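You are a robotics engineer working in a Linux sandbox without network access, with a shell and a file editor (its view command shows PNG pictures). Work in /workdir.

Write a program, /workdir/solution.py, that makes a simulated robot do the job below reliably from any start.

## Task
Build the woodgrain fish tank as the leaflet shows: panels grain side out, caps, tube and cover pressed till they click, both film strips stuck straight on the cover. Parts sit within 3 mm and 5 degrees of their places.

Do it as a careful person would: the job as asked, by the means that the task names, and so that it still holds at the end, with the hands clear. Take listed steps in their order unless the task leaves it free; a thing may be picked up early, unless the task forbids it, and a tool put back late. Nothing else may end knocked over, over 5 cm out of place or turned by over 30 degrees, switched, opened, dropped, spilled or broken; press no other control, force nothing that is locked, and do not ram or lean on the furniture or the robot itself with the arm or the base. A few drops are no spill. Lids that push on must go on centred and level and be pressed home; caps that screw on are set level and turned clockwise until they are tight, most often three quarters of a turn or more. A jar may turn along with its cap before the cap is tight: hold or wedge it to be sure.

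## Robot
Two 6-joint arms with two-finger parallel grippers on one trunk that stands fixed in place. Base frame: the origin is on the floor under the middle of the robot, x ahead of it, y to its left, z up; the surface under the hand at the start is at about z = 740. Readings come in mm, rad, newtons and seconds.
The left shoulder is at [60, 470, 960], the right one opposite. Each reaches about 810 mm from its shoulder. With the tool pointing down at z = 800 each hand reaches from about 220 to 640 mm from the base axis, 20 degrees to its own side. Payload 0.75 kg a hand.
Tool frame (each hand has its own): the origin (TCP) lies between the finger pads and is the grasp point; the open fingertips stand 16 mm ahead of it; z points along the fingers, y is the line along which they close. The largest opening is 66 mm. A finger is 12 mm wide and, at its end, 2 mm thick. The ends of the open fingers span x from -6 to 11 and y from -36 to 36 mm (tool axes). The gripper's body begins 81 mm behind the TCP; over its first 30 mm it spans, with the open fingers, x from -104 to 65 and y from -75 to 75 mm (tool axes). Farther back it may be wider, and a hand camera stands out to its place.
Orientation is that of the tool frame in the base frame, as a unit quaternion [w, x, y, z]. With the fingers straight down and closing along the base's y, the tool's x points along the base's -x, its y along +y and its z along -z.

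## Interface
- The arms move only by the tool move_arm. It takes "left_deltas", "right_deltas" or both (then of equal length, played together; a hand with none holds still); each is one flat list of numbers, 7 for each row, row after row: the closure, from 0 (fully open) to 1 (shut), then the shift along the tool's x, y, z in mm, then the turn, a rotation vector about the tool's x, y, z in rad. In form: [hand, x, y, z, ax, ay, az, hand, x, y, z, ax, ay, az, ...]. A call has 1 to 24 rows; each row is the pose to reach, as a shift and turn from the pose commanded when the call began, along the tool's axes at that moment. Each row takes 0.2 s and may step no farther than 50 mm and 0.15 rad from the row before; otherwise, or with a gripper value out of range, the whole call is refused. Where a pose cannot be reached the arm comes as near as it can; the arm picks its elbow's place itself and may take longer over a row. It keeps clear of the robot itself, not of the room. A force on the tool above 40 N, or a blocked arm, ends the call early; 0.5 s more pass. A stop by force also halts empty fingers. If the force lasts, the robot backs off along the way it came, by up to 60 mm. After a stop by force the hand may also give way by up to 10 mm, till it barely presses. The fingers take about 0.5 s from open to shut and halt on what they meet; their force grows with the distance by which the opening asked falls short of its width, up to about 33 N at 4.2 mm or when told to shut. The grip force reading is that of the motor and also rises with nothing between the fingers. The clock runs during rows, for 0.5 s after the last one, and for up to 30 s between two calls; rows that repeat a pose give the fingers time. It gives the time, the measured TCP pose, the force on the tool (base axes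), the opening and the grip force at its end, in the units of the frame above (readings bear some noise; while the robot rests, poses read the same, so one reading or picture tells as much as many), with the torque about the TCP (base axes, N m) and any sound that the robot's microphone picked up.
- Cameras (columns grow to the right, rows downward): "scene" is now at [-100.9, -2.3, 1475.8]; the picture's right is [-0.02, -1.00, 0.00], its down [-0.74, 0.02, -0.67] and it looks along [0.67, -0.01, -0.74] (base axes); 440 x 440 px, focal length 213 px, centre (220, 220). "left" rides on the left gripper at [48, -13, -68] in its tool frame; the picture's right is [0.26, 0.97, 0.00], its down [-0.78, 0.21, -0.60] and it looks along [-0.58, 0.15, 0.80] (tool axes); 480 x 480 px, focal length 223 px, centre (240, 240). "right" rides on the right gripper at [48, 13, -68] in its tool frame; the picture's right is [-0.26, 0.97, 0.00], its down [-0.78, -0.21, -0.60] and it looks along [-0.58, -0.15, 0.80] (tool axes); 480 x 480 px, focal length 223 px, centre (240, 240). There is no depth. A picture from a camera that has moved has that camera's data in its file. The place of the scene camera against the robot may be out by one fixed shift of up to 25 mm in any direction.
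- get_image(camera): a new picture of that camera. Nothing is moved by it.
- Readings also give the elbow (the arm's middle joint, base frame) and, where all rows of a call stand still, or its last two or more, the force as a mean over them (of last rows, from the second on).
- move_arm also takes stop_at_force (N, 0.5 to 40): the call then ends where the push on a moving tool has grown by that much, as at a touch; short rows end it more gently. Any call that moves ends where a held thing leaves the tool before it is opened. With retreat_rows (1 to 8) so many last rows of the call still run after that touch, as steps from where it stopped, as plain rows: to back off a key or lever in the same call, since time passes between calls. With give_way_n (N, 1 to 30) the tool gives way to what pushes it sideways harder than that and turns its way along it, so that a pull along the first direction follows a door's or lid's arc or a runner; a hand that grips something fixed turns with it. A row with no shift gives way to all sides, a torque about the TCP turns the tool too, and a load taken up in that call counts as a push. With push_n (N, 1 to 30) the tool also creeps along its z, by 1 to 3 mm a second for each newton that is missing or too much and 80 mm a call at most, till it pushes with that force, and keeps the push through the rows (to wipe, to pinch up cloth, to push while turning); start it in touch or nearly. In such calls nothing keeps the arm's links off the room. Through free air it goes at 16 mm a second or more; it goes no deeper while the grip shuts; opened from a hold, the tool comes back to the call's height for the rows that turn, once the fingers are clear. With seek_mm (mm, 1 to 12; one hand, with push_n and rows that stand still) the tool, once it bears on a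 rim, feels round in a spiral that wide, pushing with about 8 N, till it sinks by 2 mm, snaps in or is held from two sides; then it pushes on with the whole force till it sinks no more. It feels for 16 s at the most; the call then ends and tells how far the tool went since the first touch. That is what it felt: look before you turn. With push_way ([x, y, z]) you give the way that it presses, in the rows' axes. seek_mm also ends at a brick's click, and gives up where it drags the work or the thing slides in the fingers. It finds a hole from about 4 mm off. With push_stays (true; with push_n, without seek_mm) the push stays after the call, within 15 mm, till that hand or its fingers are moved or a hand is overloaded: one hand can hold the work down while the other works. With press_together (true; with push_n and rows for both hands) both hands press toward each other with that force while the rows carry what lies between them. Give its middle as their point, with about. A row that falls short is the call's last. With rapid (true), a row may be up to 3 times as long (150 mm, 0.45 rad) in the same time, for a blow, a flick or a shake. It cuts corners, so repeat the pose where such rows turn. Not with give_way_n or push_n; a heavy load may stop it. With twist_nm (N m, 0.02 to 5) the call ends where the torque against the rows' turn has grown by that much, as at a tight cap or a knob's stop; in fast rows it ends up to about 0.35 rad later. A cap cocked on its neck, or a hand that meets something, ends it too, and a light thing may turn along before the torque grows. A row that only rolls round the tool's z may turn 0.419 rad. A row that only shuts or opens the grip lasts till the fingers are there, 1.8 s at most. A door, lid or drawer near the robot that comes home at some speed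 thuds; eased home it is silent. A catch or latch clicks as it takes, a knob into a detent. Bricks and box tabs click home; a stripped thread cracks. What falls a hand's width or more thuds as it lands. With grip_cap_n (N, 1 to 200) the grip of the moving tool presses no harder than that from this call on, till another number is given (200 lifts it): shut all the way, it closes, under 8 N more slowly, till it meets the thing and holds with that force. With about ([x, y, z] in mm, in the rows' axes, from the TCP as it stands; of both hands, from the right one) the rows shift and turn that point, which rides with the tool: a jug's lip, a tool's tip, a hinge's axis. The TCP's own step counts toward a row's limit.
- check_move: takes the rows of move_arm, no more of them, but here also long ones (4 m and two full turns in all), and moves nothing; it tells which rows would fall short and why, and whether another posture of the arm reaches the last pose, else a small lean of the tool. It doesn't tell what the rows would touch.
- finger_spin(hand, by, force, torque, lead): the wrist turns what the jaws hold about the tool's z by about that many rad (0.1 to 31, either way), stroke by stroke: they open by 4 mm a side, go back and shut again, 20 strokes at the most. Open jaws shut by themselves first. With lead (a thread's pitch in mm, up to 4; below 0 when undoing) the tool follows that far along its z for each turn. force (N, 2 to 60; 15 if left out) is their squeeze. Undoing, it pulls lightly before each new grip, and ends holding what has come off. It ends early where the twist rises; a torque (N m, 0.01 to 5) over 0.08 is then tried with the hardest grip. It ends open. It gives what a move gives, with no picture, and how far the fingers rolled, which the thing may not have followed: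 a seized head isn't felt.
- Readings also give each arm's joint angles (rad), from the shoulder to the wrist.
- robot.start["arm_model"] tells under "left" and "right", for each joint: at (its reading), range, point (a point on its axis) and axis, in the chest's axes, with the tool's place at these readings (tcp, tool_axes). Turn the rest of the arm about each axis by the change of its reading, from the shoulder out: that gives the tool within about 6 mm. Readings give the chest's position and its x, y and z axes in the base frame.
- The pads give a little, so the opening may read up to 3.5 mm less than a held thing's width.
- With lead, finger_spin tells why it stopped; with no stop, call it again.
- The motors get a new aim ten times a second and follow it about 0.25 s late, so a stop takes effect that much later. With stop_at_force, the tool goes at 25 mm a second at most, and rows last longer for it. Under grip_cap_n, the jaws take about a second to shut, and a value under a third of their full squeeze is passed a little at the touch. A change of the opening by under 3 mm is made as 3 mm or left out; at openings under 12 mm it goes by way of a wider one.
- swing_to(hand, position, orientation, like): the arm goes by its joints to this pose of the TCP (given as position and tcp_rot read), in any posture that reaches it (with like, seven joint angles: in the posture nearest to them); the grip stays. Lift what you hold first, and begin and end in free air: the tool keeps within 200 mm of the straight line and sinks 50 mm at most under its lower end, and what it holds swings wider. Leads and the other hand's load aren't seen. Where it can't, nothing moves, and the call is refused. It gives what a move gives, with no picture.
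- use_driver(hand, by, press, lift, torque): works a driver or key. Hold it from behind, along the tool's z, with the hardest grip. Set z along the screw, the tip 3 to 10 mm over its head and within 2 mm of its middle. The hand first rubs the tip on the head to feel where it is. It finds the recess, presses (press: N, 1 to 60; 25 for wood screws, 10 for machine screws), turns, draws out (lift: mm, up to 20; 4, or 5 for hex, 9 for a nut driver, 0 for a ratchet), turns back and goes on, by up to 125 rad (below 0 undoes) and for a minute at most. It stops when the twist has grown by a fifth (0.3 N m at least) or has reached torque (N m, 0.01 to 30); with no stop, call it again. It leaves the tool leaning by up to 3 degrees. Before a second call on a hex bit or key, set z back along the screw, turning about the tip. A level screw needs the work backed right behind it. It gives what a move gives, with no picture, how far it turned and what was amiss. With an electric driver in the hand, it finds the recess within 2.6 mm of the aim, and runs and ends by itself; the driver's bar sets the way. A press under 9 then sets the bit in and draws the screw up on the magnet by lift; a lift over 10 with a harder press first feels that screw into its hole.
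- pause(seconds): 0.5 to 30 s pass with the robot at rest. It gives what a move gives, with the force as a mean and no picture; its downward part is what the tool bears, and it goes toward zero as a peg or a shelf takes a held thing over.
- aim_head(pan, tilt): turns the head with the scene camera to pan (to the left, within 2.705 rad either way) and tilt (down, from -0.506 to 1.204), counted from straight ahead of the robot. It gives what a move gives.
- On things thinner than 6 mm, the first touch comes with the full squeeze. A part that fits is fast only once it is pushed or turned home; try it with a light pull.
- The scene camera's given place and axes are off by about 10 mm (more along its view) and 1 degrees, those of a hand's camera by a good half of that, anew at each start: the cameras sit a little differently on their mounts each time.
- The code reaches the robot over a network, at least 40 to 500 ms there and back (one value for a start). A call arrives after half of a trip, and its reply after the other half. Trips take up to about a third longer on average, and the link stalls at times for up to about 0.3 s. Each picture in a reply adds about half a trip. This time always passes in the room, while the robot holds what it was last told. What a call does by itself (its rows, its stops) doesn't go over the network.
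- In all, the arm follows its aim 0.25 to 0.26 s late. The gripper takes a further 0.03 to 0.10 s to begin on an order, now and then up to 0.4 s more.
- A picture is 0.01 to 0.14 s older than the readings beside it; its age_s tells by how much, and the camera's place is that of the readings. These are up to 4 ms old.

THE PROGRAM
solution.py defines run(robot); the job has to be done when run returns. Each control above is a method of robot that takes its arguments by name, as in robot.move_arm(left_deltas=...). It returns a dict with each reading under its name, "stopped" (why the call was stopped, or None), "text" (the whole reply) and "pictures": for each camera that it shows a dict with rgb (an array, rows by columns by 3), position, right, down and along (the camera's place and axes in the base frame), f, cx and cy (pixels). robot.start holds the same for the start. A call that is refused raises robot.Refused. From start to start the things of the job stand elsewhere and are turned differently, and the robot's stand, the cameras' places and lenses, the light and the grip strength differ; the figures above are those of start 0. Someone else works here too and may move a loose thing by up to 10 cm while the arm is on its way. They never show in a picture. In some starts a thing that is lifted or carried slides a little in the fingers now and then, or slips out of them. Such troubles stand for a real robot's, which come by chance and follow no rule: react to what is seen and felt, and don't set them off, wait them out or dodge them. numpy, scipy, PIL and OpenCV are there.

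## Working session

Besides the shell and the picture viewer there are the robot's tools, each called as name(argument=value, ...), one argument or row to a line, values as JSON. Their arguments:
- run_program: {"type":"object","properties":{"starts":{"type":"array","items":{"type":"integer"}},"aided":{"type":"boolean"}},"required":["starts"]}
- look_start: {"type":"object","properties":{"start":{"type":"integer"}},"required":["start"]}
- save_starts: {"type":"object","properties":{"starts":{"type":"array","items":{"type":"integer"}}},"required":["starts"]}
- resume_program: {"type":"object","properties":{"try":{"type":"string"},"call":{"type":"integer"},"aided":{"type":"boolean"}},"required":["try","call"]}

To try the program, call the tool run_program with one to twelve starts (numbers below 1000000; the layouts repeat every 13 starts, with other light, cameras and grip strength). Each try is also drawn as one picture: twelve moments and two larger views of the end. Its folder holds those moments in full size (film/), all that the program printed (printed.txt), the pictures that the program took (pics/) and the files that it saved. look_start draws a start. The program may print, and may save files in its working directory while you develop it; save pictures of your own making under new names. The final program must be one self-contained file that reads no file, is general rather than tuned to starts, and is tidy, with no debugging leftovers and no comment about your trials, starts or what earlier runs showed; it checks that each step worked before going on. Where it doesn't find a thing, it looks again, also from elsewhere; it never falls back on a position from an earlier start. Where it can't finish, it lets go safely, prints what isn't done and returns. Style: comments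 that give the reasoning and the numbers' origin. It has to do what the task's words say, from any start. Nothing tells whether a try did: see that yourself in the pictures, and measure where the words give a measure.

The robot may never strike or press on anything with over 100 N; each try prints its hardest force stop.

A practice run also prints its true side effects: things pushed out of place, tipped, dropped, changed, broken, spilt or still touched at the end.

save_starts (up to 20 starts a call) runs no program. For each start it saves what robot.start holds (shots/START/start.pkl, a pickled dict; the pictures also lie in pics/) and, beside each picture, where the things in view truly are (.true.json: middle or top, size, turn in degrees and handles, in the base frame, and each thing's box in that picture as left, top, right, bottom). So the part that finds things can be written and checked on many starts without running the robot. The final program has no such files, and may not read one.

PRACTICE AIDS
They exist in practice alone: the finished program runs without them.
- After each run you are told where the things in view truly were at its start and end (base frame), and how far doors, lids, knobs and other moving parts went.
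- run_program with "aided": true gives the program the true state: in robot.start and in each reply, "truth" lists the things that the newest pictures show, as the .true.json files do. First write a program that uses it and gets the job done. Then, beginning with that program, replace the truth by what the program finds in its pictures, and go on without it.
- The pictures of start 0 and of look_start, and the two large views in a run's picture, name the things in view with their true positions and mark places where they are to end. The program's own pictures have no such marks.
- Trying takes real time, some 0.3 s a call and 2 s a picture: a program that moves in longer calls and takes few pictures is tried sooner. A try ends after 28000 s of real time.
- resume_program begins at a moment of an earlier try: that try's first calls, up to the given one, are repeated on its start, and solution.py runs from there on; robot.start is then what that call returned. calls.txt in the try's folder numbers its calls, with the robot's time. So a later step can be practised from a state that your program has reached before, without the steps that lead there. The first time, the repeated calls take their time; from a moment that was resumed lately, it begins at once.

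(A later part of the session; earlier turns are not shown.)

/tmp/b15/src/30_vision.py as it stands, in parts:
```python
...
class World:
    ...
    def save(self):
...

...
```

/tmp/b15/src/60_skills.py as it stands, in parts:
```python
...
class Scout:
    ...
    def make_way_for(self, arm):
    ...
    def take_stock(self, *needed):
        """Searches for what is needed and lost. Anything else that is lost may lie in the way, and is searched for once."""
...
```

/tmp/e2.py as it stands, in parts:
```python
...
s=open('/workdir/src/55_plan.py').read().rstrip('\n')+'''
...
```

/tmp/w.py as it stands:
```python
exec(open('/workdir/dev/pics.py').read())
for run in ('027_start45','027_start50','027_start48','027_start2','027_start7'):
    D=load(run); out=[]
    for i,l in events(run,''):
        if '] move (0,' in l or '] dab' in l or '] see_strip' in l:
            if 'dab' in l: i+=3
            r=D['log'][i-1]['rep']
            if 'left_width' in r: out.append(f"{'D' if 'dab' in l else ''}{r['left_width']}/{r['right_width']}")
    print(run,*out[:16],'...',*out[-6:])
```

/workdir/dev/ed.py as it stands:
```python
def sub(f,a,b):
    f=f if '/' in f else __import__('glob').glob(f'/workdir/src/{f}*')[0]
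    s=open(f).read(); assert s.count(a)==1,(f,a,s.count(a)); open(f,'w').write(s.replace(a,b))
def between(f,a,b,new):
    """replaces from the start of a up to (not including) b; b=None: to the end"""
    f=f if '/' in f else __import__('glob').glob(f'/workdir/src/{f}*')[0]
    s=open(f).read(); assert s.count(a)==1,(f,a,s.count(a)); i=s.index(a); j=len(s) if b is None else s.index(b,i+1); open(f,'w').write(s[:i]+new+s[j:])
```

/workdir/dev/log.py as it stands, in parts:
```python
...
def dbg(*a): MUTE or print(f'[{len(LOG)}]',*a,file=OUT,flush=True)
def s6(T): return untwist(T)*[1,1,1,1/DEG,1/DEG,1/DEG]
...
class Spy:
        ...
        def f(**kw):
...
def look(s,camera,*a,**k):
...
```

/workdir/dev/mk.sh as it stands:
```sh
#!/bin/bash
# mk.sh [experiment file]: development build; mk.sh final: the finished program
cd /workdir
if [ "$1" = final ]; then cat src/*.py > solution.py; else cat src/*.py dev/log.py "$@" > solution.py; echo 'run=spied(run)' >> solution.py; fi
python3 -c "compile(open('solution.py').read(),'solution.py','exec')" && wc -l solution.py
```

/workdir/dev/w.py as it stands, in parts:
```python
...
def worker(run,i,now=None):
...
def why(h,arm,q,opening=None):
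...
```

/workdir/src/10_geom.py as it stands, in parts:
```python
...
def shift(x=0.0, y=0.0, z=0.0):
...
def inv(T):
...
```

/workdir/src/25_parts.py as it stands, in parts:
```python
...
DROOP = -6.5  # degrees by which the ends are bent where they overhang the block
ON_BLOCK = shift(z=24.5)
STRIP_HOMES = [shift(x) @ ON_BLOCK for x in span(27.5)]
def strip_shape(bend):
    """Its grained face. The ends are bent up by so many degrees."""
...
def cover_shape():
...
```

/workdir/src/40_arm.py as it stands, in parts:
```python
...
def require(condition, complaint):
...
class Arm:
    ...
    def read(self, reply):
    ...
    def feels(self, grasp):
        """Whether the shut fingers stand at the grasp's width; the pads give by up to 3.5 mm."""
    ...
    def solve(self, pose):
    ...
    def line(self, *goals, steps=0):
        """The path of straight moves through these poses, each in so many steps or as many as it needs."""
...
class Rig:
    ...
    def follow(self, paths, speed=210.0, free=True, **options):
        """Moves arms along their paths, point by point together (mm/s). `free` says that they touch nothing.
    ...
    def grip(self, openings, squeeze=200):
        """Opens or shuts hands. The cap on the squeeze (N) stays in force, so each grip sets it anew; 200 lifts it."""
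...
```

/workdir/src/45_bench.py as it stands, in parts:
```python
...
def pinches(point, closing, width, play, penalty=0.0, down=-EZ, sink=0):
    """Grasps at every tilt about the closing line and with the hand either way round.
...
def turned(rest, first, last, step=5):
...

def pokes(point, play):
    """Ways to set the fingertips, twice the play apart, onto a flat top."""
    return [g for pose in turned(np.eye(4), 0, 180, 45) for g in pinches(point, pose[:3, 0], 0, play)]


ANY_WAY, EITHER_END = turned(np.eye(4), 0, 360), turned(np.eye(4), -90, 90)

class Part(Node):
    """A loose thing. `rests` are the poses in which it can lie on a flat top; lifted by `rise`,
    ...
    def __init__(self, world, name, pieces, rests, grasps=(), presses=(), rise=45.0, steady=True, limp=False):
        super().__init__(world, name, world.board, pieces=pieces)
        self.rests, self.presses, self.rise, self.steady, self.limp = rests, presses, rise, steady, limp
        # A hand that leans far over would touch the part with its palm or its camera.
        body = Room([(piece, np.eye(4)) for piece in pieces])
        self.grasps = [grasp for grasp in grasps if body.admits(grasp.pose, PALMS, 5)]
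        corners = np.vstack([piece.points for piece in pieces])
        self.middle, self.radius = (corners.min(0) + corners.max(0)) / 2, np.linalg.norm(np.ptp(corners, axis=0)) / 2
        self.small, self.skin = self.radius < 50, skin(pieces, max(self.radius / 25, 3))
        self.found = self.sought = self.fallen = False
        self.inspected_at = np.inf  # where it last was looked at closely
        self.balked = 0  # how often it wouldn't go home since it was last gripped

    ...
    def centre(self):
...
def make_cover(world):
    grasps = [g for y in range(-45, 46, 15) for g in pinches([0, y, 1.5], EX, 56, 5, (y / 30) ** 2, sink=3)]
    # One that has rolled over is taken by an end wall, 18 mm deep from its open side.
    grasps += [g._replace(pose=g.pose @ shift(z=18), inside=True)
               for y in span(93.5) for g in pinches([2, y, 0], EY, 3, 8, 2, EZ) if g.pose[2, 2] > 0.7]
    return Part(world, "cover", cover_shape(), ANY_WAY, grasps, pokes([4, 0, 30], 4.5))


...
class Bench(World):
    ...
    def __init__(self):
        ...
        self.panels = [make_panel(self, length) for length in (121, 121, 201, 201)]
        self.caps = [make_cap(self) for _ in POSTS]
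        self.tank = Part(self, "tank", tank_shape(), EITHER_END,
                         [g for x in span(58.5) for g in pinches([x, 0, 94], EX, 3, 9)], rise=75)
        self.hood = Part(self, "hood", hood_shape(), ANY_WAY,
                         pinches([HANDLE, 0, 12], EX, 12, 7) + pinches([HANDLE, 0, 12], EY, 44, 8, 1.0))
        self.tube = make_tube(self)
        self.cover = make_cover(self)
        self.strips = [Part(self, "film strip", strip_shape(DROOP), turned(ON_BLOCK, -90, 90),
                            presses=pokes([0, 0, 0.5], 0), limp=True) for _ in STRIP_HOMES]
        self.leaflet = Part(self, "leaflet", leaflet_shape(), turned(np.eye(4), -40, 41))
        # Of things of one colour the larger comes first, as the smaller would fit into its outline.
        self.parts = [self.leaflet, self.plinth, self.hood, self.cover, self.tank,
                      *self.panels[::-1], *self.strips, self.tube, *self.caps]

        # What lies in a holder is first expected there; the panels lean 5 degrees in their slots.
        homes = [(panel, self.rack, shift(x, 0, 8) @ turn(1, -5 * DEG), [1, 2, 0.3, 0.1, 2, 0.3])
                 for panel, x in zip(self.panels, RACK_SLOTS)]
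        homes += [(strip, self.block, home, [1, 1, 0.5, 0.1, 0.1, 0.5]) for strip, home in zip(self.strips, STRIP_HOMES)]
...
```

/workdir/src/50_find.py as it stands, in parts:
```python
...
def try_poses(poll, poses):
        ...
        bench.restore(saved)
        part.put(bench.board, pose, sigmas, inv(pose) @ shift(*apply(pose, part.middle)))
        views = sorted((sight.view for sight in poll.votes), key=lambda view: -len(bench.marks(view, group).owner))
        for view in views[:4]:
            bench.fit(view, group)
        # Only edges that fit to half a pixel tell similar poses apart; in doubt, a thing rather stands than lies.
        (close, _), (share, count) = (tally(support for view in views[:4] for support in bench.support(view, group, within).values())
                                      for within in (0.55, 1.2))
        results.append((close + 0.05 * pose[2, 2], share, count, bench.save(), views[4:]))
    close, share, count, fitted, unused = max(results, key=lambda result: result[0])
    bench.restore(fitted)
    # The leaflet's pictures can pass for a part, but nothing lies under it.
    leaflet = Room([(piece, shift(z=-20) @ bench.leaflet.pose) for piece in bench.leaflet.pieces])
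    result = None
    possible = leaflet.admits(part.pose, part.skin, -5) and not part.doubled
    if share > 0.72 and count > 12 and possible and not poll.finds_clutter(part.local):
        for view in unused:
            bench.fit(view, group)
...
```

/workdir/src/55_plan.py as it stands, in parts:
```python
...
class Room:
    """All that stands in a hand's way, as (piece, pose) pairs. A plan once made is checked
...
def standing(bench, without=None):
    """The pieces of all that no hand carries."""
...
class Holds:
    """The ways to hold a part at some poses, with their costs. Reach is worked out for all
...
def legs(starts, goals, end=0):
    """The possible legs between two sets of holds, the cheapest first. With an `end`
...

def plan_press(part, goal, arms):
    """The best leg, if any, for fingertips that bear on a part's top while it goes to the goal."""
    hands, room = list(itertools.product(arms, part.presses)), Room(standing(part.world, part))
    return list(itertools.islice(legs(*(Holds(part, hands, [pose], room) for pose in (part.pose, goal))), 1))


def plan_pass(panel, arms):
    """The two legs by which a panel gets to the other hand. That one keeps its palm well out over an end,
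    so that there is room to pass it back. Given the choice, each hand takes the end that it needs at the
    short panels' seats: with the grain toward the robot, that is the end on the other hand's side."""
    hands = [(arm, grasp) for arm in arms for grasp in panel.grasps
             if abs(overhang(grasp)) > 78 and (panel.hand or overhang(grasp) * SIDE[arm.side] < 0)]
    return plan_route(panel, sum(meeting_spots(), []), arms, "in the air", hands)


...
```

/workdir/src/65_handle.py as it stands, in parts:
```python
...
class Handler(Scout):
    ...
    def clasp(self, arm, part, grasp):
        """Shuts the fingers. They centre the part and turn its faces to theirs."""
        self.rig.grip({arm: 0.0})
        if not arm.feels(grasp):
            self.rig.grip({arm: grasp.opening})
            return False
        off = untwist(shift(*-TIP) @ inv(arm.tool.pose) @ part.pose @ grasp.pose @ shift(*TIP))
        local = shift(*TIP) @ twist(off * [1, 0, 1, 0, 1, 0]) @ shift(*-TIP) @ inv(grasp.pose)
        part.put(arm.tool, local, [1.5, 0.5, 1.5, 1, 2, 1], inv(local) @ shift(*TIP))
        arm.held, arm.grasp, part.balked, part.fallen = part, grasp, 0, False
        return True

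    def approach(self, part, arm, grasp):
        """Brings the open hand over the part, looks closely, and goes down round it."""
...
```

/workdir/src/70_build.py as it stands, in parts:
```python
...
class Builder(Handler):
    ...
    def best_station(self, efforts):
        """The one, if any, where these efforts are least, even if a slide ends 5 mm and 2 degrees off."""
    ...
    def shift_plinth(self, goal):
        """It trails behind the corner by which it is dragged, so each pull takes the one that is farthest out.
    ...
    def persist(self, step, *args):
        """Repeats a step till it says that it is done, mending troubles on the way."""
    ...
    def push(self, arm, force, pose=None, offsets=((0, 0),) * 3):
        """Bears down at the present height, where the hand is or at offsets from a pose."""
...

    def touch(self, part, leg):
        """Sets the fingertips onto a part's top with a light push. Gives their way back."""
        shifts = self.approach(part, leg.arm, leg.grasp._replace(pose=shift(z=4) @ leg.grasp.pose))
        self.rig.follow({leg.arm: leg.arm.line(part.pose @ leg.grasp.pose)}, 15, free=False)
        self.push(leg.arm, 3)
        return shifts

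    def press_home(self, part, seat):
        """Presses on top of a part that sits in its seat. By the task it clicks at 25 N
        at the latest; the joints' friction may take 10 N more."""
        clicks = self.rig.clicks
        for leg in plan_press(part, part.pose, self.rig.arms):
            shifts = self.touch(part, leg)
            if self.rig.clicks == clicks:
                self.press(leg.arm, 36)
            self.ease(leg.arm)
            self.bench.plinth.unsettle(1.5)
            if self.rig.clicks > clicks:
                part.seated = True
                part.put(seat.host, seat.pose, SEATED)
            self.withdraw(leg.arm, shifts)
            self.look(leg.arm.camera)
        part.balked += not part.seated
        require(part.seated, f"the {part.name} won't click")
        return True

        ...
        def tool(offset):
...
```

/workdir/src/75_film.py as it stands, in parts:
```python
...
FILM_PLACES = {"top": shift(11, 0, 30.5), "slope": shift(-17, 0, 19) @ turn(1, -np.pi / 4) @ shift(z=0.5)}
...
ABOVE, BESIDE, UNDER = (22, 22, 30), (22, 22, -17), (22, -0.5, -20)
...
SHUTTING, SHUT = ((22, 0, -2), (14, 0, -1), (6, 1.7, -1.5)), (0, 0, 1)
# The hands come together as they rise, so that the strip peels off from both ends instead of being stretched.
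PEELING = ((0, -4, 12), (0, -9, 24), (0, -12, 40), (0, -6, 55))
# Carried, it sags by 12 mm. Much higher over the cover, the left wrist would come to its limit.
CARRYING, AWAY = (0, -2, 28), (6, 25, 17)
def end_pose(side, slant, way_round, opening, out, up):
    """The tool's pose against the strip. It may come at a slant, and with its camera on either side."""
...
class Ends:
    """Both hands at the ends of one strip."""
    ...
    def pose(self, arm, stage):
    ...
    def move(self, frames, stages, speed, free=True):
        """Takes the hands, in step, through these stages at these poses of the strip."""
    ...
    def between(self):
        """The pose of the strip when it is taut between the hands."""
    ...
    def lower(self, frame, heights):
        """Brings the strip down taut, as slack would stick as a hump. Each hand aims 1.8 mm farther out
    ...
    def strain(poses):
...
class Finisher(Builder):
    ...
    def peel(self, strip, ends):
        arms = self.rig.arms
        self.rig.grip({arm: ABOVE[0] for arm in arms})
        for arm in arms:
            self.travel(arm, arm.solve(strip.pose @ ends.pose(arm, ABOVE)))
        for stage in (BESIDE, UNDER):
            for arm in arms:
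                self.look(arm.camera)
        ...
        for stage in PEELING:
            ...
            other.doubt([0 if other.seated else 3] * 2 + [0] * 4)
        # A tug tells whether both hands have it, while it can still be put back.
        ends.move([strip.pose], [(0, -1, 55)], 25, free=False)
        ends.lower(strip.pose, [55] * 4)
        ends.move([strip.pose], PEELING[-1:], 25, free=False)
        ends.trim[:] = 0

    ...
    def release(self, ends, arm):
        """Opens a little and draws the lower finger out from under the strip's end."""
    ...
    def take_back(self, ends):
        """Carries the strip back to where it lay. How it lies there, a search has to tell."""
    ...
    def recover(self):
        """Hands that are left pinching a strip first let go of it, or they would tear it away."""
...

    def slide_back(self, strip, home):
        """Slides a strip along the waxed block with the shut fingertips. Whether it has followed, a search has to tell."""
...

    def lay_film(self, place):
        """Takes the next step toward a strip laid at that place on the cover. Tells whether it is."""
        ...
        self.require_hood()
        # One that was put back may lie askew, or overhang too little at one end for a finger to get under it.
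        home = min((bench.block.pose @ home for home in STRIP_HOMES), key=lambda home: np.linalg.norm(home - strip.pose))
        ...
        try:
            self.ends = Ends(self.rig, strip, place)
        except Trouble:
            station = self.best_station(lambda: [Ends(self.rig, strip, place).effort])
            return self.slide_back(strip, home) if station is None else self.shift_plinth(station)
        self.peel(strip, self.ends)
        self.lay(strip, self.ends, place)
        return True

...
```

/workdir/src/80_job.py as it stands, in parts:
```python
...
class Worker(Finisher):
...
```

```bash
cd /workdir && cat > /tmp/e.py <<'E'
exec(open('/workdir/dev/ed.py').read())
# the grip's width tells an overturned cover
sub('45','''        self.found = self.sought = self.fallen = False
''','''        self.found = self.sought = self.fallen = self.felt_upside_down = False
''')
sub('65','''        if not arm.feels(grasp):
            self.rig.grip({arm: grasp.opening})
            return False
''','''        # Upright, the cover reads 55 mm. Upside down, it is widest where the fingers taper away, and reads under 54.
        part.felt_upside_down = part is self.bench.cover and part.fallen and 50 < arm.width < 54.3
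        if part.felt_upside_down or not arm.feels(grasp):
            self.rig.grip({arm: grasp.opening})
            return False
''')
sub('50','''        results.append((close + 0.05 * pose[2, 2], share, count, bench.save(), views[4:]))
''','''        results.append((close + (-0.3 if part.felt_upside_down else 0.05) * pose[2, 2], share, count, bench.save(), views[4:]))
''')
# no sliding of strips
between('75','    def slide_back(self','    def lay_film(self','')
between('75','''        # One that was put back may lie askew''','''        self.peel(strip, self.ends)''','''        try:
            self.ends = Ends(self.rig, strip, place)
        except Trouble:
            station = self.best_station(lambda: [Ends(self.rig, strip, place).effort])
            strip.found = station is not None  # with no way at all, it may not lie as it was thought to
            return self.shift_plinth(station)
''')
sub('45','''        self.strips = [Part(self, "film strip", strip_shape(DROOP), turned(ON_BLOCK, -90, 90),
                            presses=pokes([0, 0, 0.5], 0), limp=True) for _ in STRIP_HOMES]
''','''        self.strips = [Part(self, "film strip", strip_shape(DROOP), turned(ON_BLOCK, -90, 90), limp=True) for _ in STRIP_HOMES]
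''')
between('45','def pokes(point','ANY_WAY, EITHER_END','')
sub('45','''    return Part(world, "cover", cover_shape(), ANY_WAY, grasps, pokes([4, 0, 30], 4.5))
''','''    presses = [g for pose in turned(np.eye(4), 0, 180, 45) for g in pinches([4, 0, 30], pose[:3, 0], 0, 4.5)]
    return Part(world, "cover", cover_shape(), ANY_WAY, grasps, presses)
''')
between('55','def plan_press(','def plan_pass(','''def plan_press(part, arms):
    """The best leg, if any, for fingertips that bear on a part's top."""
    holds = Holds(part, list(itertools.product(arms, part.presses)), [part.pose], Room(standing(part.world, part)))
    return list(itertools.islice(legs(holds, holds), 1))


''')
between('70','    def touch(self, part, leg)','    def press_home(','')
sub('70','''        for leg in plan_press(part, part.pose, self.rig.arms):
            shifts = self.touch(part, leg)
''','''        for leg in plan_press(part, self.rig.arms):
            shifts = self.approach(part, leg.arm, leg.grasp._replace(pose=shift(z=4) @ leg.grasp.pose))
            self.rig.follow({leg.arm: leg.arm.line(part.pose @ leg.grasp.pose)}, 15, free=False)
            self.push(leg.arm, 3)
''')
# the tug comes low over the block
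sub('75','(0, -12, 40), (0, -6, 55))','(0, -12, 40), (0, -14, 55))')
sub('75','''        # A tug tells whether both hands have it, while it can still be put back.
        ends.move([strip.pose], [(0, -1, 55)], 25, free=False)
        ends.lower(strip.pose, [55] * 4)
        ends.move([strip.pose], PEELING[-1:], 25, free=False)
''','''        # A tug tells whether both hands have it. It comes low over the block, where one hand alone drags the strip
        # by only 6 mm; from higher up, that would leave too little overhang to take the other end again.
        ends.move([strip.pose], [(0, -1, 20)], 25, free=False)
        ends.lower(strip.pose, [20] * 4)
        ends.move([strip.pose], [CARRYING], 25, free=False)
''')
E
python3 /tmp/e.py && mkdir -p /tmp/old && tar xzf bak/24.tgz -C /tmp/old && diff /tmp/old/src/75_film.py src/75_film.py; diff /tmp/old/src/70_build.py src/70_build.py
cat > exp/tug.py <<'E'
# mechanics only: peels a strip, lets go of one end at some stage, puts it back; every third round keeps both ends
import os
START=int(os.getcwd().split('start')[-1].split('_')[0].split('/')[0]); PLAN={}
def tru(h,key): return [([round(v,1) for v in t['centre']],t.get('tilt'),t.get('yaw')) for t in h.rig.robot.truth or [] if key in t['name']]
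def letgo(e):
    arm=e.rig.arms[PLAN.pop('arm')]; T=arm.tool.pose
    e.rig.grip({arm:6}); e.rig.follow({arm:arm.line(T@inv(e.pose(arm,(0,0,0)))@e.pose(arm,(0,20,14)))},20,free=False); e.rig.grip({arm:0.0}); dbg('LETGO',arm.side,PLAN['stage'])
_mv=Ends.move
def mv(e,frames,stages,*a,**k):
    if 'arm' in PLAN and len(stages)==1 and stages[0] is PEELING[PLAN['stage']]: letgo(e)
    _mv(e,frames,stages,*a,**k)
Ends.move=mv
def film(h,k):
    b=h.bench; h.take_stock(*b.strips); which=(k//3+START)%2; ok=sorted((s for s in b.strips if s.found),key=lambda s:s.centre[0]); require(ok,'lost'); strip=ok[which%len(ok)]
    for a in h.rig.arms: h.make_way_for(a)
    dbg('BEFORE',k,s6(inv(b.block.pose)@strip.pose),tru(h,'strip'))
    c=b.cover; loc=c.local; c.local=inv(c.parent.pose)@b.board.pose@shift(62,0,133); c.found=False
    try: ends=Ends(h.rig,strip,FILM_PLACES['top'])
    finally: c.local=loc; c.found=True
    PLAN.clear()
    if k%3!=1: PLAN.update(arm=(k%3//2+k//3)%2,stage=(k+START)%3)
    try: h.peel(strip,ends); dbg('PEELED',[a.width for a in h.rig.arms],tru(h,'strip'))
    except Trouble: dbg('PEELFAIL',[a.width for a in h.rig.arms],tru(h,'strip'))
    h.take_back(ends); dbg('BACK',tru(h,'strip'))
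    for a in list(ends.holding): h.release(ends,a)
    h.look(h.rig.left.camera); dbg('RELEASED',tru(h,'strip'))
    h.recover(); return True
def run(robot):
    h=Worker(robot); h.persist(h.get_bearings); h.persist(h.prepare)
    for k in range(6): dbg('===== round',k); h.persist(film,h,k)
E
dev/mk.sh exp/tug.py
```

```text
19c19
< PEELING = ((0, -4, 12), (0, -9, 24), (0, -12, 40), (0, -6, 55))
---
> PEELING = ((0, -4, 12), (0, -9, 24), (0, -12, 40), (0, -14, 55))
150,153c150,154
<         # A tug tells whether both hands have it, while it can still be put back.
<         ends.move([strip.pose], [(0, -1, 55)], 25, free=False)
<         ends.lower(strip.pose, [55] * 4)
<         ends.move([strip.pose], PEELING[-1:], 25, free=False)
---
>         # A tug tells whether both hands have it. It comes low over the block, where one hand alone drags the strip
>         # by only 6 mm; from higher up, that would leave too little overhang to take the other end again.
>         ends.move([strip.pose], [(0, -1, 20)], 25, free=False)
>         ends.lower(strip.pose, [20] * 4)
>         ends.move([strip.pose], [CARRYING], 25, free=False)
251,252c252,254
<             self.shift_plinth(self.best_station(lambda: [Ends(self.rig, strip, place).effort]))
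<             return False
---
>             station = self.best_station(lambda: [Ends(self.rig, strip, place).effort])
>             strip.found = station is not None  # with no way at all, it may not lie as it was thought to
>             return self.shift_plinth(station)
142c142,143
<             routes = {part: plan_route(part, self.goals(part, seat), self.rig.arms, regrip) for part in parts}
---
>             routes = {part: plan_righting(part, self.rig.arms) if regrip and part.capsized
>                       else plan_route(part, self.goals(part, seat), self.rig.arms, regrip) for part in parts}
156a158,160
>         part = loose[0]
>         if seat.clicks and distance(part, seat) < 6 and not (part.hand or part.balked or part.toppled or part.capsized):
>             return self.press_home(part, seat)
158c162
<             if part.toppled and not part.inspected:  # from afar, its two ends look alike
---
>             if part.unclear:
161,162d164
<         if seat.clicks and distance(loose[0], seat) < 6 and not loose[0].hand and not loose[0].balked:
<             return self.press_home(loose[0], seat)
224,226c226,227
<         hands = [(arm, grasp) for arm in self.rig.arms for grasp in part.presses]
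<         holds, clicks = Holds(part, hands, [part.pose], Room(standing(self.bench, part))), self.rig.clicks
<         for leg in itertools.islice(legs(holds, holds), 1):
---
>         clicks = self.rig.clicks
>         for leg in plan_press(part, self.rig.arms):
2883 solution.py
```

run_program(
  starts=[204,207,218],
  aided=true,
)

```text
start 204: the program ran to its end; ended at 341 s after 146 calls; force stops 0; side effects: none; picture: runs/056_start204/film.png
truly, at the start (base frame, mm): fish tank plinth middle [483.0, 58.0, 777.0], turned 87.0 degrees; long woodgrain panel middle [395.0, 324.0, 777.0], turned -90.0 degrees; long woodgrain panel middle [433.0, 324.0, 777.0], turned -90.0 degrees; short woodgrain panel middle [319.0, 324.0, 777.0], turned -90.0 degrees; short woodgrain panel middle [357.0, 324.0, 777.0], turned -90.0 degrees; small clear tank middle [538.0, 313.0, 809.0], turned -90.0 degrees; small tank hood middle [538.0, -257.0, 764.0], turned -90.0 degrees; small woodgrain film strip middle [309.0, 44.0, 772.0], turned -90.0 degrees; small woodgrain film strip middle [364.0, 44.0, 772.0], turned -90.0 degrees; corner cap middle [287.0, -153.0, 758.0], turned 79.0 degrees; corner cap middle [385.0, -129.0, 758.0], turned 89.0 degrees; corner cap middle [566.0, -88.0, 758.0], turned 179.0 degrees; corner cap middle [439.0, -131.0, 758.0], turned 167.0 degrees; lamp tube middle [333.0, -256.0, 768.0], turned -90.0 degrees; light cover middle [415.0, -256.0, 764.0], turned -90.0 degrees; wooden tube rest middle [333.0, -256.0, 761.0], turned -90.0 degrees
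truly, at the end (base frame, mm): fish tank plinth middle [479.0, 36.0, 777.0], turned 92.0 degrees; long woodgrain panel middle [395.0, 324.0, 777.0], turned -90.0 degrees; long woodgrain panel middle [433.0, 324.0, 777.0], turned -90.0 degrees; short woodgrain panel middle [319.0, 324.0, 777.0], turned -90.0 degrees; short woodgrain panel middle [357.0, 324.0, 777.0], turned -90.0 degrees; small clear tank middle [538.0, 313.0, 809.0], turned -90.0 degrees; small tank hood middle [538.0, -257.0, 764.0], turned -90.0 degrees; small woodgrain film strip middle [305.0, 40.0, 771.0], turned -90.0 degrees; small woodgrain film strip middle [364.0, 45.0, 772.0], turned -90.0 degrees; corner cap middle [287.0, -153.0, 758.0], turned 79.0 degrees; corner cap middle [385.0, -129.0, 758.0], turned 89.0 degrees; corner cap middle [439.0, -131.0, 758.0], turned 167.0 degrees; lamp tube middle [333.0, -256.0, 768.0], turned -90.0 degrees; light cover middle [415.0, -256.0, 764.0], turned -90.0 degrees; wooden panel stand middle [378.0, 324.0, 758.0], turned -90.0 degrees; wooden tube rest middle [333.0, -256.0, 761.0], turned -90.0 degrees
n.py", line 765, in require
    raise Trouble(complaint)
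<run_path>.Trouble: no room for a hand at the film strip's end

calls 146 pics 35 real 343 in calls 295 MB 276

start 207: the program ran to its end; ended at 119 s after 42 calls; force stops 0; side effects: none; picture: runs/056_start207/film.png
truly, at the start (base frame, mm): fish tank plinth middle [550.0, 0.0, 777.0], turned -90.0 degrees; long woodgrain panel middle [444.0, 280.0, 777.0], turned -90.0 degrees; long woodgrain panel middle [482.0, 280.0, 777.0], turned -90.0 degrees; short woodgrain panel middle [368.0, 280.0, 777.0], turned -90.0 degrees; short woodgrain panel middle [406.0, 280.0, 777.0], turned -90.0 degrees; small clear tank middle [587.0, 270.0, 809.0], turned -90.0 degrees; small tank hood middle [669.0, -363.0, 764.0], turned -58.0 degrees; small woodgrain film strip middle [360.0, 0.0, 772.0], turned -90.0 degrees; small woodgrain film strip middle [415.0, 0.0, 772.0], turned -90.0 degrees; corner cap middle [329.0, -261.0, 758.0], turned 141.0 degrees; corner cap middle [397.0, -194.0, 758.0], turned -180.0 degrees; corner cap middle [393.0, -143.0, 758.0], turned -158.0 degrees; corner cap middle [631.0, -152.0, 758.0], turned -153.0 degrees; lamp tube middle [385.0, -300.0, 768.0], turned -90.0 degrees; light cover middle [467.0, -300.0, 764.0], turned -90.0 degrees; wooden tube rest middle [385.0, -300.0, 761.0], turned -90.0 degrees
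truly, at the end (base frame, mm): fish tank plinth middle [525.0, -36.0, 777.0], turned -94.0 degrees; long woodgrain panel middle [444.0, 280.0, 777.0], turned -90.0 degrees; long woodgrain panel middle [482.0, 280.0, 777.0], turned -90.0 degrees; short woodgrain panel middle [368.0, 280.0, 777.0], turned -90.0 degrees; short woodgrain panel middle [406.0, 280.0, 777.0], turned -90.0 degrees; small clear tank middle [587.0, 270.0, 809.0], turned -90.0 degrees; small tank hood middle [669.0, -363.0, 764.0], turned -58.0 degrees; small woodgrain film strip middle [360.0, 0.0, 772.0], turned -90.0 degrees; small woodgrain film strip middle [415.0, 0.0, 772.0], turned -90.0 degrees; corner cap middle [329.0, -261.0, 758.0], turned 141.0 degrees; corner cap middle [397.0, -194.0, 758.0], turned -180.0 degrees; corner cap middle [393.0, -143.0, 758.0], turned -158.0 degrees; lamp tube middle [385.0, -300.0, 768.0], turned -90.0 degrees; light cover middle [467.0, -300.0, 764.0], turned -90.0 degrees; wooden tube rest middle [385.0, -300.0, 761.0], turned -90.0 degrees; wooden panel stand middle [427.0, 280.0, 758.0], turned -90.0 degrees
n.py", line 765, in require
    raise Trouble(complaint)
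<run_path>.Trouble: no room for a hand at the film strip's end

calls 42 pics 15 real 153 in calls 76 MB 274

start 218: the program ran to its end; ended at 535 s after 206 calls; force stops 0; side effects: none; picture: runs/056_start218/film.png
truly, at the start (base frame, mm): fish tank plinth middle [500.0, 50.0, 777.0], turned -90.0 degrees; long woodgrain panel middle [394.0, 330.0, 777.0], turned -90.0 degrees; long woodgrain panel middle [432.0, 330.0, 777.0], turned -90.0 degrees; short woodgrain panel middle [318.0, 330.0, 777.0], turned -90.0 degrees; short woodgrain panel middle [356.0, 330.0, 777.0], turned -90.0 degrees; small clear tank middle [537.0, 320.0, 809.0], turned -90.0 degrees; small tank hood middle [590.0, -252.0, 764.0], turned -5.0 degrees; small woodgrain film strip middle [310.0, 50.0, 772.0], turned -90.0 degrees; small woodgrain film strip middle [365.0, 50.0, 772.0], turned -90.0 degrees; corner cap middle [286.0, -157.0, 758.0], turned 114.0 degrees; corner cap middle [426.0, -113.0, 758.0], turned -43.0 degrees; corner cap middle [525.0, -123.0, 758.0], turned 102.0 degrees; corner cap middle [471.0, -126.0, 758.0], turned 11.0 degrees; lamp tube middle [335.0, -250.0, 768.0], turned -90.0 degrees; light cover middle [417.0, -250.0, 764.0], turned -90.0 degrees; wooden tube rest middle [335.0, -250.0, 761.0], turned -90.0 degrees
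truly, at the end (base frame, mm): fish tank plinth middle [476.0, 36.0, 777.0], turned -90.0 degrees; long woodgrain panel middle [394.0, 330.0, 777.0], turned -90.0 degrees; long woodgrain panel middle [432.0, 330.0, 777.0], turned -90.0 degrees; short woodgrain panel middle [318.0, 330.0, 777.0], turned -90.0 degrees; short woodgrain panel middle [356.0, 330.0, 777.0], turned -90.0 degrees; small clear tank middle [537.0, 320.0, 809.0], turned -90.0 degrees; small tank hood middle [590.0, -252.0, 764.0], turned -5.0 degrees; small woodgrain film strip middle [308.0, 48.0, 771.0], turned -89.0 degrees; small woodgrain film strip middle [365.0, 51.0, 772.0], turned -90.0 degrees; corner cap middle [288.0, -154.0, 758.0], turned 113.0 degrees; corner cap middle [426.0, -113.0, 758.0], turned -43.0 degrees; corner cap middle [525.0, -123.0, 758.0], turned 102.0 degrees; corner cap middle [471.0, -126.0, 758.0], turned 11.0 degrees; lamp tube middle [335.0, -250.0, 768.0], turned -90.0 degrees; light cover middle [417.0, -250.0, 764.0], turned -90.0 degrees; wooden panel stand middle [377.0, 330.0, 758.0], turned -90.0 degrees
n.py", line 765, in require
    raise Trouble(complaint)
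<run_path>.Trouble: no room for a hand at the film strip's end

calls 206 pics 47 real 513 in calls 465 MB 299
```

```bash
cd /workdir; for s in 204 218; do echo == $s; grep "round\|BEFORE\|LETGO\|PEELED\|PEELFAIL\|BACK\|RELEASED\|TROUBLE\|>>" runs/056_start$s/dbg.txt | cut -c1-165 | head -34; done; sed -n '/LETGO/,/RELEASED/p' runs/056_start218/dbg.txt | head -18 | cut -c1-170
```

```text
== 204
[41] ===== round 0
[42] BEFORE 0 [-27.8   0.3  24.1  -0.    0.    0. ] [([309.0, 44.0, 772.0], 0, -90.0), ([364.0, 44.0, 772.0], 0, -90.0)]
[61] LETGO left 0
[69] TROUBLE the film strip has slipped out
[69] PEELFAIL [0.0, 0.5] [([307.0, 41.0, 789.0], 1, -89.0), ([364.0, 45.0, 772.0], 0, -90.0)]
[71] BACK [([305.0, 44.0, 782.0], 0, -90.0), ([364.0, 45.0, 772.0], 0, -90.0)]
[73]   >> stopped in row 3 (right hand): the held thing left the tool; the commanded pose is now the measured one | 
[76] RELEASED [([305.0, 42.0, 784.0], 0, -90.0), ([364.0, 45.0, 772.0], 0, -90.0)]
[82] ===== round 1
[95] BEFORE 1 [-31.8  -4.1  24.    0.2   0.    0.7] [([305.0, 40.0, 771.0], 0, -90.0), ([364.0, 45.0, 772.0], 0, -90.0)]
[121] PEELED [0.5, 0.5] [([305.0, 39.0, 801.0], 0, -90.0), ([364.0, 45.0, 772.0], 0, -90.0)]
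[123] BACK [([305.0, 39.0, 780.0], 0, -90.0), ([364.0, 45.0, 772.0], 0, -90.0)]
[128] RELEASED [([305.0, 40.0, 771.0], 0, -90.0), ([364.0, 45.0, 772.0], 0, -90.0)]
[133] ===== round 2
[146] BEFORE 2 [-32.5  -4.5  24.    0.2   0.    0.8] [([305.0, 40.0, 771.0], 0, -90.0), ([364.0, 45.0, 772.0], 0, -90.0)]
[146] TROUBLE no room for a hand at the film strip's end
[146] BEFORE 2 [-32.5  -4.5  24.    0.2   0.    0.8] [([305.0, 40.0, 771.0], 0, -90.0), ([364.0, 45.0, 772.0], 0, -90.0)]
[146] TROUBLE no room for a hand at the film strip's end
[146] BEFORE 2 [-32.5  -4.5  24.    0.2   0.    0.8] [([305.0, 40.0, 771.0], 0, -90.0), ([364.0, 45.0, 772.0], 0, -90.0)]
[146] TROUBLE no room for a hand at the film strip's end
[146] BEFORE 2 [-32.5  -4.5  24.    0.2   0.    0.8] [([305.0, 40.0, 771.0], 0, -90.0), ([364.0, 45.0, 772.0], 0, -90.0)]
[146] TROUBLE no room for a hand at the film strip's end
[146] BEFORE 2 [-32.5  -4.5  24.    0.2   0.    0.8] [([305.0, 40.0, 771.0], 0, -90.0), ([364.0, 45.0, 772.0], 0, -90.0)]
[146] TROUBLE no room for a hand at the film strip's end
[146] BEFORE 2 [-32.5  -4.5  24.    0.2   0.    0.8] [([305.0, 40.0, 771.0], 0, -90.0), ([364.0, 45.0, 772.0], 0, -90.0)]
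[146] TROUBLE no room for a hand at the film strip's end
[146] TROUBLE no room for a hand at the film strip's end
    for k in range(6): dbg('===== round',k); h.persist(film,h,k)
== 218
[54] ===== round 0
[55] BEFORE 0 [-27.9   0.1  24.2   0.   -0.   -0. ] [([310.0, 50.0, 772.0], 0, -90.0), ([365.0, 50.0, 772.0], 0, -90.0)]
[74] LETGO left 2
[80] TROUBLE the film strip has slipped out
[80] PEELFAIL [0.0, 0.3] [([309.0, 50.0, 789.0], 11, -90.0), ([365.0, 51.0, 772.0], 0, -90.0)]
[82] BACK [([309.0, 52.0, 781.0], 0, -90.0), ([365.0, 51.0, 772.0], 0, -90.0)]
[87] RELEASED [([309.0, 47.0, 772.0], 0, -90.0), ([365.0, 51.0, 772.0], 0, -90.0)]
[91] ===== round 1
[104] BEFORE 1 [-28.5  -3.   24.2   0.1  -0.   -0.1] [([309.0, 47.0, 772.0], 0, -90.0), ([365.0, 51.0, 772.0], 0, -90.0)]
[129] PEELED [0.3, 0.3] [([308.0, 47.0, 800.0], 1, -90.0), ([365.0, 51.0, 772.0], 0, -90.0)]
[131] BACK [([308.0, 47.0, 780.0], 0, -90.0), ([365.0, 51.0, 772.0], 0, -90.0)]
[136] RELEASED [([308.0, 47.0, 771.0], 0, -90.0), ([365.0, 51.0, 772.0], 0, -90.0)]
[140] ===== round 2
[153] BEFORE 2 [-30.3  -2.9  24.2   0.1  -0.   -0.1] [([308.0, 47.0, 771.0], 0, -90.0), ([365.0, 51.0, 772.0], 0, -90.0)]
[175] LETGO right 1
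[181] TROUBLE the film strip has slipped out
[181] PEELFAIL [0.3, 0.0] [([307.0, 50.0, 787.0], 1, -89.0), ([365.0, 51.0, 772.0], 0, -90.0)]
[183] BACK [([308.0, 45.0, 778.0], 0, -89.0), ([365.0, 51.0, 772.0], 0, -90.0)]
[188] RELEASED [([308.0, 48.0, 771.0], 0, -89.0), ([365.0, 51.0, 772.0], 0, -90.0)]
[192] ===== round 3
[206] BEFORE 3 [27.3  1.7 24.4  0.  -0.1  0.1] [([308.0, 48.0, 771.0], 0, -89.0), ([365.0, 51.0, 772.0], 0, -90.0)]
[206] TROUBLE no room for a hand at the film strip's end
[206] BEFORE 3 [27.3  1.7 24.4  0.  -0.1  0.1] [([308.0, 48.0, 771.0], 0, -89.0), ([365.0, 51.0, 772.0], 0, -90.0)]
[206] TROUBLE no room for a hand at the film strip's end
[206] BEFORE 3 [27.3  1.7 24.4  0.  -0.1  0.1] [([308.0, 48.0, 771.0], 0, -89.0), ([365.0, 51.0, 772.0], 0, -90.0)]
[206] TROUBLE no room for a hand at the film strip's end
[206] BEFORE 3 [27.3  1.7 24.4  0.  -0.1  0.1] [([308.0, 48.0, 771.0], 0, -89.0), ([365.0, 51.0, 772.0], 0, -90.0)]
[206] TROUBLE no room for a hand at the film strip's end
[206] BEFORE 3 [27.3  1.7 24.4  0.  -0.1  0.1] [([308.0, 48.0, 771.0], 0, -89.0), ([365.0, 51.0, 772.0], 0, -90.0)]
[206] TROUBLE no room for a hand at the film strip's end
[206] BEFORE 3 [27.3  1.7 24.4  0.  -0.1  0.1] [([308.0, 48.0, 771.0], 0, -89.0), ([365.0, 51.0, 772.0], 0, -90.0)]
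[206] TROUBLE no room for a hand at the film strip's end
[206] TROUBLE no room for a hand at the film strip's end
    for k in range(6): dbg('===== round',k); h.persist(film,h,k)
[74] LETGO left 2
[75] move (0, -12, 40) [-0.5  0.4 39.  -0.2  0.1  0.1] [-1.1  0.5 -1.5] [ 0.7  2.3 -0.9] [(310, 61, 796, 17), (365, 51, 772, 0)] 4s
[76] move (0, -14, 55) [-0.9  0.1 54.4 -2.1  0.2  0.6] [-0.6 -0.3 -2. ] [-0.3  0.1  0. ] [(310, 58, 805, 29), (365, 51, 772, 0)] 4s
[77] move (0, -1, 20) [-0.6 -0.9 19.9  0.4  0.1  0.1] [-1.3  0.8 -0.8] [-0.4 -0.8  0.2] [(310, 51, 787, 3), (365, 51, 772, 0)] 6s
[78] move (0, np.float64(1.0845110262474802), 20) [-0.3 -0.9 19.4  0.   0.1 -0. ] [ 0.1  0.5 -1.8] [-0.3  0.2 -0.4] [(310, 51, 787, 1), (365, 51, 772, 0)] 3s
[79] move (0, np.float64(2.916705112203129), 20) [-0.  -1.3 19.5  0.1  0.1 -0.5] [ 1.3 -0.1 -0.9] [ 0.   0.6 -1.8] [(310, 50, 788, 9), (365, 51, 772, 0)] 3s
[80] move (0, np.float64(4.1969411633756435), 20) [-0.1 -0.3 20.2 -0.4  0.  -0.4] [ 0.9 -0.4 -2.1] [ 0.5  1.6 -2.2] [(309, 50, 789, 11), (365, 51, 772, 0)] 3s
[80] TROUBLE the film strip has slipped out
[80] PEELFAIL [0.0, 0.3] [([309.0, 50.0, 789.0], 11, -90.0), ([365.0, 51.0, 772.0], 0, -90.0)]
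[80] take_back
[81] move (0, -2, 28) [-1.   0.6 27.8 -1.1 -0.   0.9] [-0.7  0.3 -0.1] [ 1.7  1.7 -1.3] [(309, 53, 792, 2), (365, 51, 772, 0)] 3s
[82] move (0, 0, 1) [ 0.4  0.2  2.8 -1.4 -0.2 -0.3] [-0.5 -0.1 -1. ] [-2.  -3.9  4.7] [(309, 52, 781, 0), (365, 51, 772, 0)] 5s
[82] BACK [([309.0, 52.0, 781.0], 0, -90.0), ([365.0, 51.0, 772.0], 0, -90.0)]
[87]   look l 0.89/300 finger* 0.57/47
[87] RELEASED [([309.0, 47.0, 772.0], 0, -90.0), ([365.0, 51.0, 772.0], 0, -90.0)]
[175] LETGO right 1
[176] move (0, -9, 24) [ 1.6  0.7 24.4 -2.2 -0.1  2.2] [ 0.6  0.4 -1.5] [0.7 0.6 0.1] [(307, 41, 789, 0), (365, 51, 772, 0)] 4s
[177] move (0, -12, 40) [ 1.4  0.3 43.3 -3.8 -0.3  2.1] [-0.2 -0.3  0. ] [-0.2 -0.3  0.8] [(307, 39, 798, 17), (365, 51, 772, 0)] 4s
```

```bash
cd /workdir && cat dev/w.py | head -40; sed -n 1,150p src/55_plan.py
```

```text
# a dry worker in the state after a logged picture
exec(open('/workdir/dev/near.py').read().split("if __name__")[0])
def worker(run,i,now=None):
    R=Run(run); R.at(max(p for p in R.pics if p<=i),'after'); h=Worker.__new__(Worker); h.bench,h.rig,h.head,h.R=R.b,R.rig,R.head,R
    h.lenses={a:View(R.D['start']['pictures'][a.side],a.camera) for a in R.rig.arms}
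    e=next(e for e in R.D['log'][:now or i][::-1] if 'left_width' in e['rep'])
    for a in R.rig.arms:
        a.read(e['rep']); a.aim=a.tool.joints
        for p in R.b.parts:
            if p.parent is a.tool: a.held=p; a.grasp=min(p.grasps,key=lambda g:np.abs(g.pose-inv(p.local)).sum())
    for p in R.b.parts: p.seated=p is not R.b.plinth and p.rides_on(R.b.plinth)
    return h
def why(h,arm,q,opening=None):
    P,M=arm.cloud(q,opening or arm.width); W=apply(arm.pose_at(q),P); out=[]
    for nd in h.bench.solids():
        if nd.hand is not arm.tool:
            f=lambda W:np.min([(apply(inv(nd.pose),W)@pc.normals.T+pc.offsets).max(1) for pc in nd.pieces],0)
            d=f(W)-M; out.append((round(d.min(),1),nd.name,P[d.argmin()].round().astype(int).tolist()))
            if arm.held: out.append((round(f(apply(arm.pose_at(q)@arm.held.local,arm.held.skin)).min(),1),nd.name,'held'))
    return [(float(a),b,c) for a,b,c in sorted(out,key=lambda o:o[0])[:3]]
# ----------------------------------------------------------------------------
# Planning: clear ways, good viewpoints, and which hand takes a part how.
# ----------------------------------------------------------------------------

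class Room:
    """All that stands in a hand's way, as (piece, pose) pairs. A plan once made is checked
    with less `care`, so that a millimetre's correction doesn't overthrow it."""

    def __init__(self, placed, care=1.0):
        self.care = care
        corners = [apply(T, piece.points) for piece, T in placed]
        self.low, self.high = np.array([c.min(0) for c in corners]), np.array([c.max(0) for c in corners])
        self.planes = [np.c_[piece.normals, piece.offsets] @ inv(T) for piece, T in placed]

    def admits(self, pose, points, margins):
        points = apply(pose, points)
        margins = np.broadcast_to(margins, len(points))
        low, high = points - margins[:, None], points + margins[:, None]
        for k in np.flatnonzero(((self.low < high.max(0)) & (self.high > low.min(0))).all(1)):
            near = ((self.low[k] < high) & (self.high[k] > low)).all(1)
            if ((points[near] @ self.planes[k][:, :3].T + self.planes[k][:, 3]).max(1) < margins[near]).any():
                return False
        return True

    def admits_arm(self, arm, angles, opening, extra=0.0):
        points, margins = arm.cloud(angles, opening)
        return np.isfinite(arm.strain(angles)) and self.admits(arm.pose_at(angles), points, self.care * margins + extra)

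    def crowds(self, arm, angles, opening):
        """Whether the hand has less than 2.5 times the room that it needs."""
        points, margins = arm.cloud(angles, opening)
        return not self.admits(arm.pose_at(angles), points, margins + 1.5 * np.minimum(margins, 6))


def standing(bench, without=None):
    """The pieces of all that no hand carries."""
    return [(piece, pose) for body in bench.solids() if not body.hand and not body.rides_on(without)
            for pose in [body.pose] for piece in body.pieces]


def carried(bench, arm):
    return [(piece, body.pose) for body in bench.solids() if body.hand is arm.tool for piece in body.pieces]


def clear_path(arm, goal, room, spare):
    """The shortest of a few paths up, over and down, by the joints, that keeps clear; else a detour.

    The margin grows to `spare` with the distance from the ends, as the arm cuts corners on its way."""
    def lifts(q):
        tucked = np.where([0, 1, 1, 0, 0, 0], PARK, q)
        straight = [arm.eased(arm.solve(shift(-z / 5, 0, z) @ arm.pose_at(q))) for z in (25, 80, 140) if arm.held]
        return [q, *straight, q - [0, 0.1, 0, 0, 0, 0], q - [0, 0.25, 0, 0, 0, 0], (q + tucked) / 2, tucked]

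    def length(corners):
        """A load is also kept low, as it would tumble if it slipped out high up."""
        top = max(arm.pose_at(q)[2, 3] for q in corners) if arm.held else 0
        return np.linalg.norm(np.diff(corners, axis=0) * [1, 1, 0.6, 0.3, 0.3, 0.2], axis=1).sum() + top / 150

    def passes(q, margin):
        points, margins = arm.cloud(q, arm.width)
        pose = arm.pose_at(q)
        return room.admits(pose, points, margins + margin) and (
            not arm.held or room.admits(pose @ arm.held.local, arm.held.skin, margin))

    def detours(q):
        options = q + arm.tool.world.random.normal(size=(40, 6)) * 0.25 - [0.1, 0.1, 0, 0, 0, 0]
        return itertools.islice((q for q in options if np.isfinite(arm.strain(q)) and passes(q, spare)), 12)

    def candidates():
        yield from sorted(([start, a, b, goal] for a in lifts(start) for b in lifts(goal)), key=length)
        yield from ([start, a, lifts(a)[-1], lifts(goal)[-1], goal] for a in detours(start))
        yield from ([start, lifts(start)[-1], lifts(b)[-1], b, goal] for b in detours(goal))

    start = arm.tool.angles
    for corners in candidates():
        fine = np.vstack([np.linspace(a, b, 8) for a, b in zip(corners, corners[1:])])
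        places = np.r_[0, np.cumsum(strides(arm.side, fine))]
        ticks = np.linspace(0, places[-1], int(places[-1] / 15) + 2)[1:]
        path = resample(fine, places, ticks)
        margins = np.minimum(0.2 * np.minimum(ticks, places[-1] - ticks), spare)
        if all(passes(path[i], margins[i]) for i in np.argsort(-margins)[:-1]):
            return list(path)
    return None


def uncertainty(part, other, cov):
    """How unsure the part's place on another thing is, in mm, in the worst direction at its ends."""
    ends = apply(part.pose, [part.skin.min(0), part.skin.max(0)])
    gain = part.gain() - other.gain()
    G = np.vstack([gain[:3] + np.cross(gain[3:].T, end).T for end in ends])
    return np.sqrt(np.linalg.eigvalsh(G @ cov @ G.T)[-1] / 2)


def viewpoints(arm, room, focus, farthest):
    """Joint angles, drawn at random, at which the arm's camera has a point in view."""
    count = 4000
    draw = functools.partial(arm.tool.world.random.uniform, size=count)
    poses = np.tile(np.eye(4), (count, 1, 1))
    poses[:, :3, :3] = Rotation.from_euler("ZYX", np.c_[draw(-3.2, 3.2), draw(2.2, 3.6), draw(-0.7, 0.7)]).as_matrix()
    # The fingers leave the upper half of the picture free.
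    spots = unit(np.c_[draw(-0.3, 0.3), draw(-0.6, 0), np.ones(count)]) * draw(130, farthest)[:, None]
    poses[:, :3, 3] = focus - np.einsum("nij,nj->ni", poses[:, :3, :3], apply(arm.camera.local, spots))
    options = arm.solve(poses)
    return (q for q in options[arm.strain(options) < 1] if room.admits_arm(arm, q, OPEN, 25))


def best_viewpoint(arm, options, part, other, lens):
    """The joint angles at which the arm's camera tells most about where the part is on the other thing."""
    bench = part.world

    def doubt_left(angles):
        saved, joints, width = bench.save(), arm.tool.joints, arm.width
        arm.stand(arm.reading_for(angles), OPEN)
        # The picture has to show both, not lean on what is thought to be known of either.
        for body in (part, bench.plinth):
            body.doubt([3, 3, 2, 0.5, 0.5, 1])
        marks = bench.marks(lens, [body for body in bench.bodies() if body is part or body.rides_on(bench.plinth)])
        H = marks.slopes()[marks.sure] / 1.2
        left = uncertainty(part, other, np.linalg.solve(np.eye(len(bench.cov)) + bench.cov @ (H.T @ H), bench.cov))
        arm.stand(joints, width)
        bench.restore(saved)
        return left

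    return min(options, key=doubt_left)


def way_out(arm, part, pose, grasp, room):
    """Shifts that take the hand, with or without the part, from a grasp into free air:
    straight up or, for a small part under something, out from under it first."""
    tool = pose @ grasp.pose
    if not (part.stands or room.admits_arm(arm, arm.solve(tool), grasp.width)):
        return None  # open fingers may straddle a peg that they meet once they are shut on a panel
    back = -30 * unit(tool[:3, 2] * [1, 1, 0]) + 2 * EZ
    up = part.rise * (-tool[:3, 2] if grasp.inside else EZ)
    for shifts in [[up]] + [[back, back + up]] * int(part.small):
        steps = [shift(*s) for a, b in zip([2 * EZ * bool(part.hand)] + shifts, shifts) for s in np.linspace(a, b, 4)]
        if (all(room.admits_arm(arm, arm.solve(step @ tool), grasp.opening + 2 * room.care) for step in steps)
                and not (part.small and not all(room.admits(step @ pose, part.middle[None], 7) for step in steps[1:]))):
            return shifts
    return None


class Holds:
    """The ways to hold a part at some poses, with their costs. Reach is worked out for all
    at once; whether there is room for the hand, only for those that come into question."""

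    def __init__(self, part, hands, poses, room):
        self.part, self.hands, self.poses, self.room, self.extras = part, hands, poses, room, {}
        self.strains = np.tile([grasp.penalty / 2 for _, grasp in hands], (len(poses), 1))
        for arm in {arm for arm, _ in hands}:
```

```bash
cd /workdir && cat > /tmp/c.py <<'E'
exec(open('/workdir/dev/w.py').read())
h=worker('056_start204',146); b=h.bench
strip=min(b.strips,key=lambda s:s.centre[0]); print(strip.centre)
c=b.cover; c.local=inv(c.parent.pose)@b.board.pose@shift(62,0,133); c.found=False; strip.found=False
over=c.pose@FILM_PLACES['top']
route=[strip.pose,shift(z=over[2,3]-strip.pose[2,3])@strip.pose,over]
stages=[(strip.pose,s) for s in (ABOVE,BESIDE,UNDER,SHUTTING[0])]+[(f,CARRYING) for f in route]
for arm in h.rig.arms:
  for way in itertools.product(range(-30,31,10),(0,180)):
    Q=[arm.solve(f@end_pose(arm.side,*way,*s)) for f,s in stages]; st=arm.strain(np.array(Q))
    if np.isfinite(st).all(): print(arm.side,way,st.max().round(1),min((why(h,arm,q,s[0])[0],k) for k,(q,(f,s)) in enumerate(zip(Q,stages))))
E
python3 /tmp/c.py 2>&1 | tail -30
```

```text
[304.   39.9 772.7]
left (-20, 180) 0.2 ((-7.0, 'short panel', [-7, 75, -118]), 1)
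left (-10, 180) 0.0 ((-7.7, 'short panel', [9, 75, -106]), 1)
left (0, 0) 1.9 ((-8.7, 'platform', [-104, -42, -152]), 1)
left (0, 180) 0.1 ((-7.2, 'short panel', [-10, 75, -100]), 1)
left (10, 0) 0.9 ((-34.8, 'platform', [-104, -42, -152]), 1)
left (10, 180) 0.3 ((-7.6, 'short panel', [-30, 75, -100]), 1)
left (20, 0) 1.6 ((-53.8, 'platform', [-104, -42, -152]), 2)
left (20, 180) 1.4 ((-10.9, 'platform', [0, 0, -200]), 1)
right (-10, 0) 0.5 ((-5.5, 'cap', [0, -75, -87]), 2)
right (0, 0) 0.1 ((-7.9, 'cap', [19, -75, -81]), 2)
right (10, 0) 0.2 ((-4.2, 'tube', [-10, -75, -106]), 1)
right (20, 180) 2.7 ((-4.5, 'tube', [-10, 75, -100]), 1)
```

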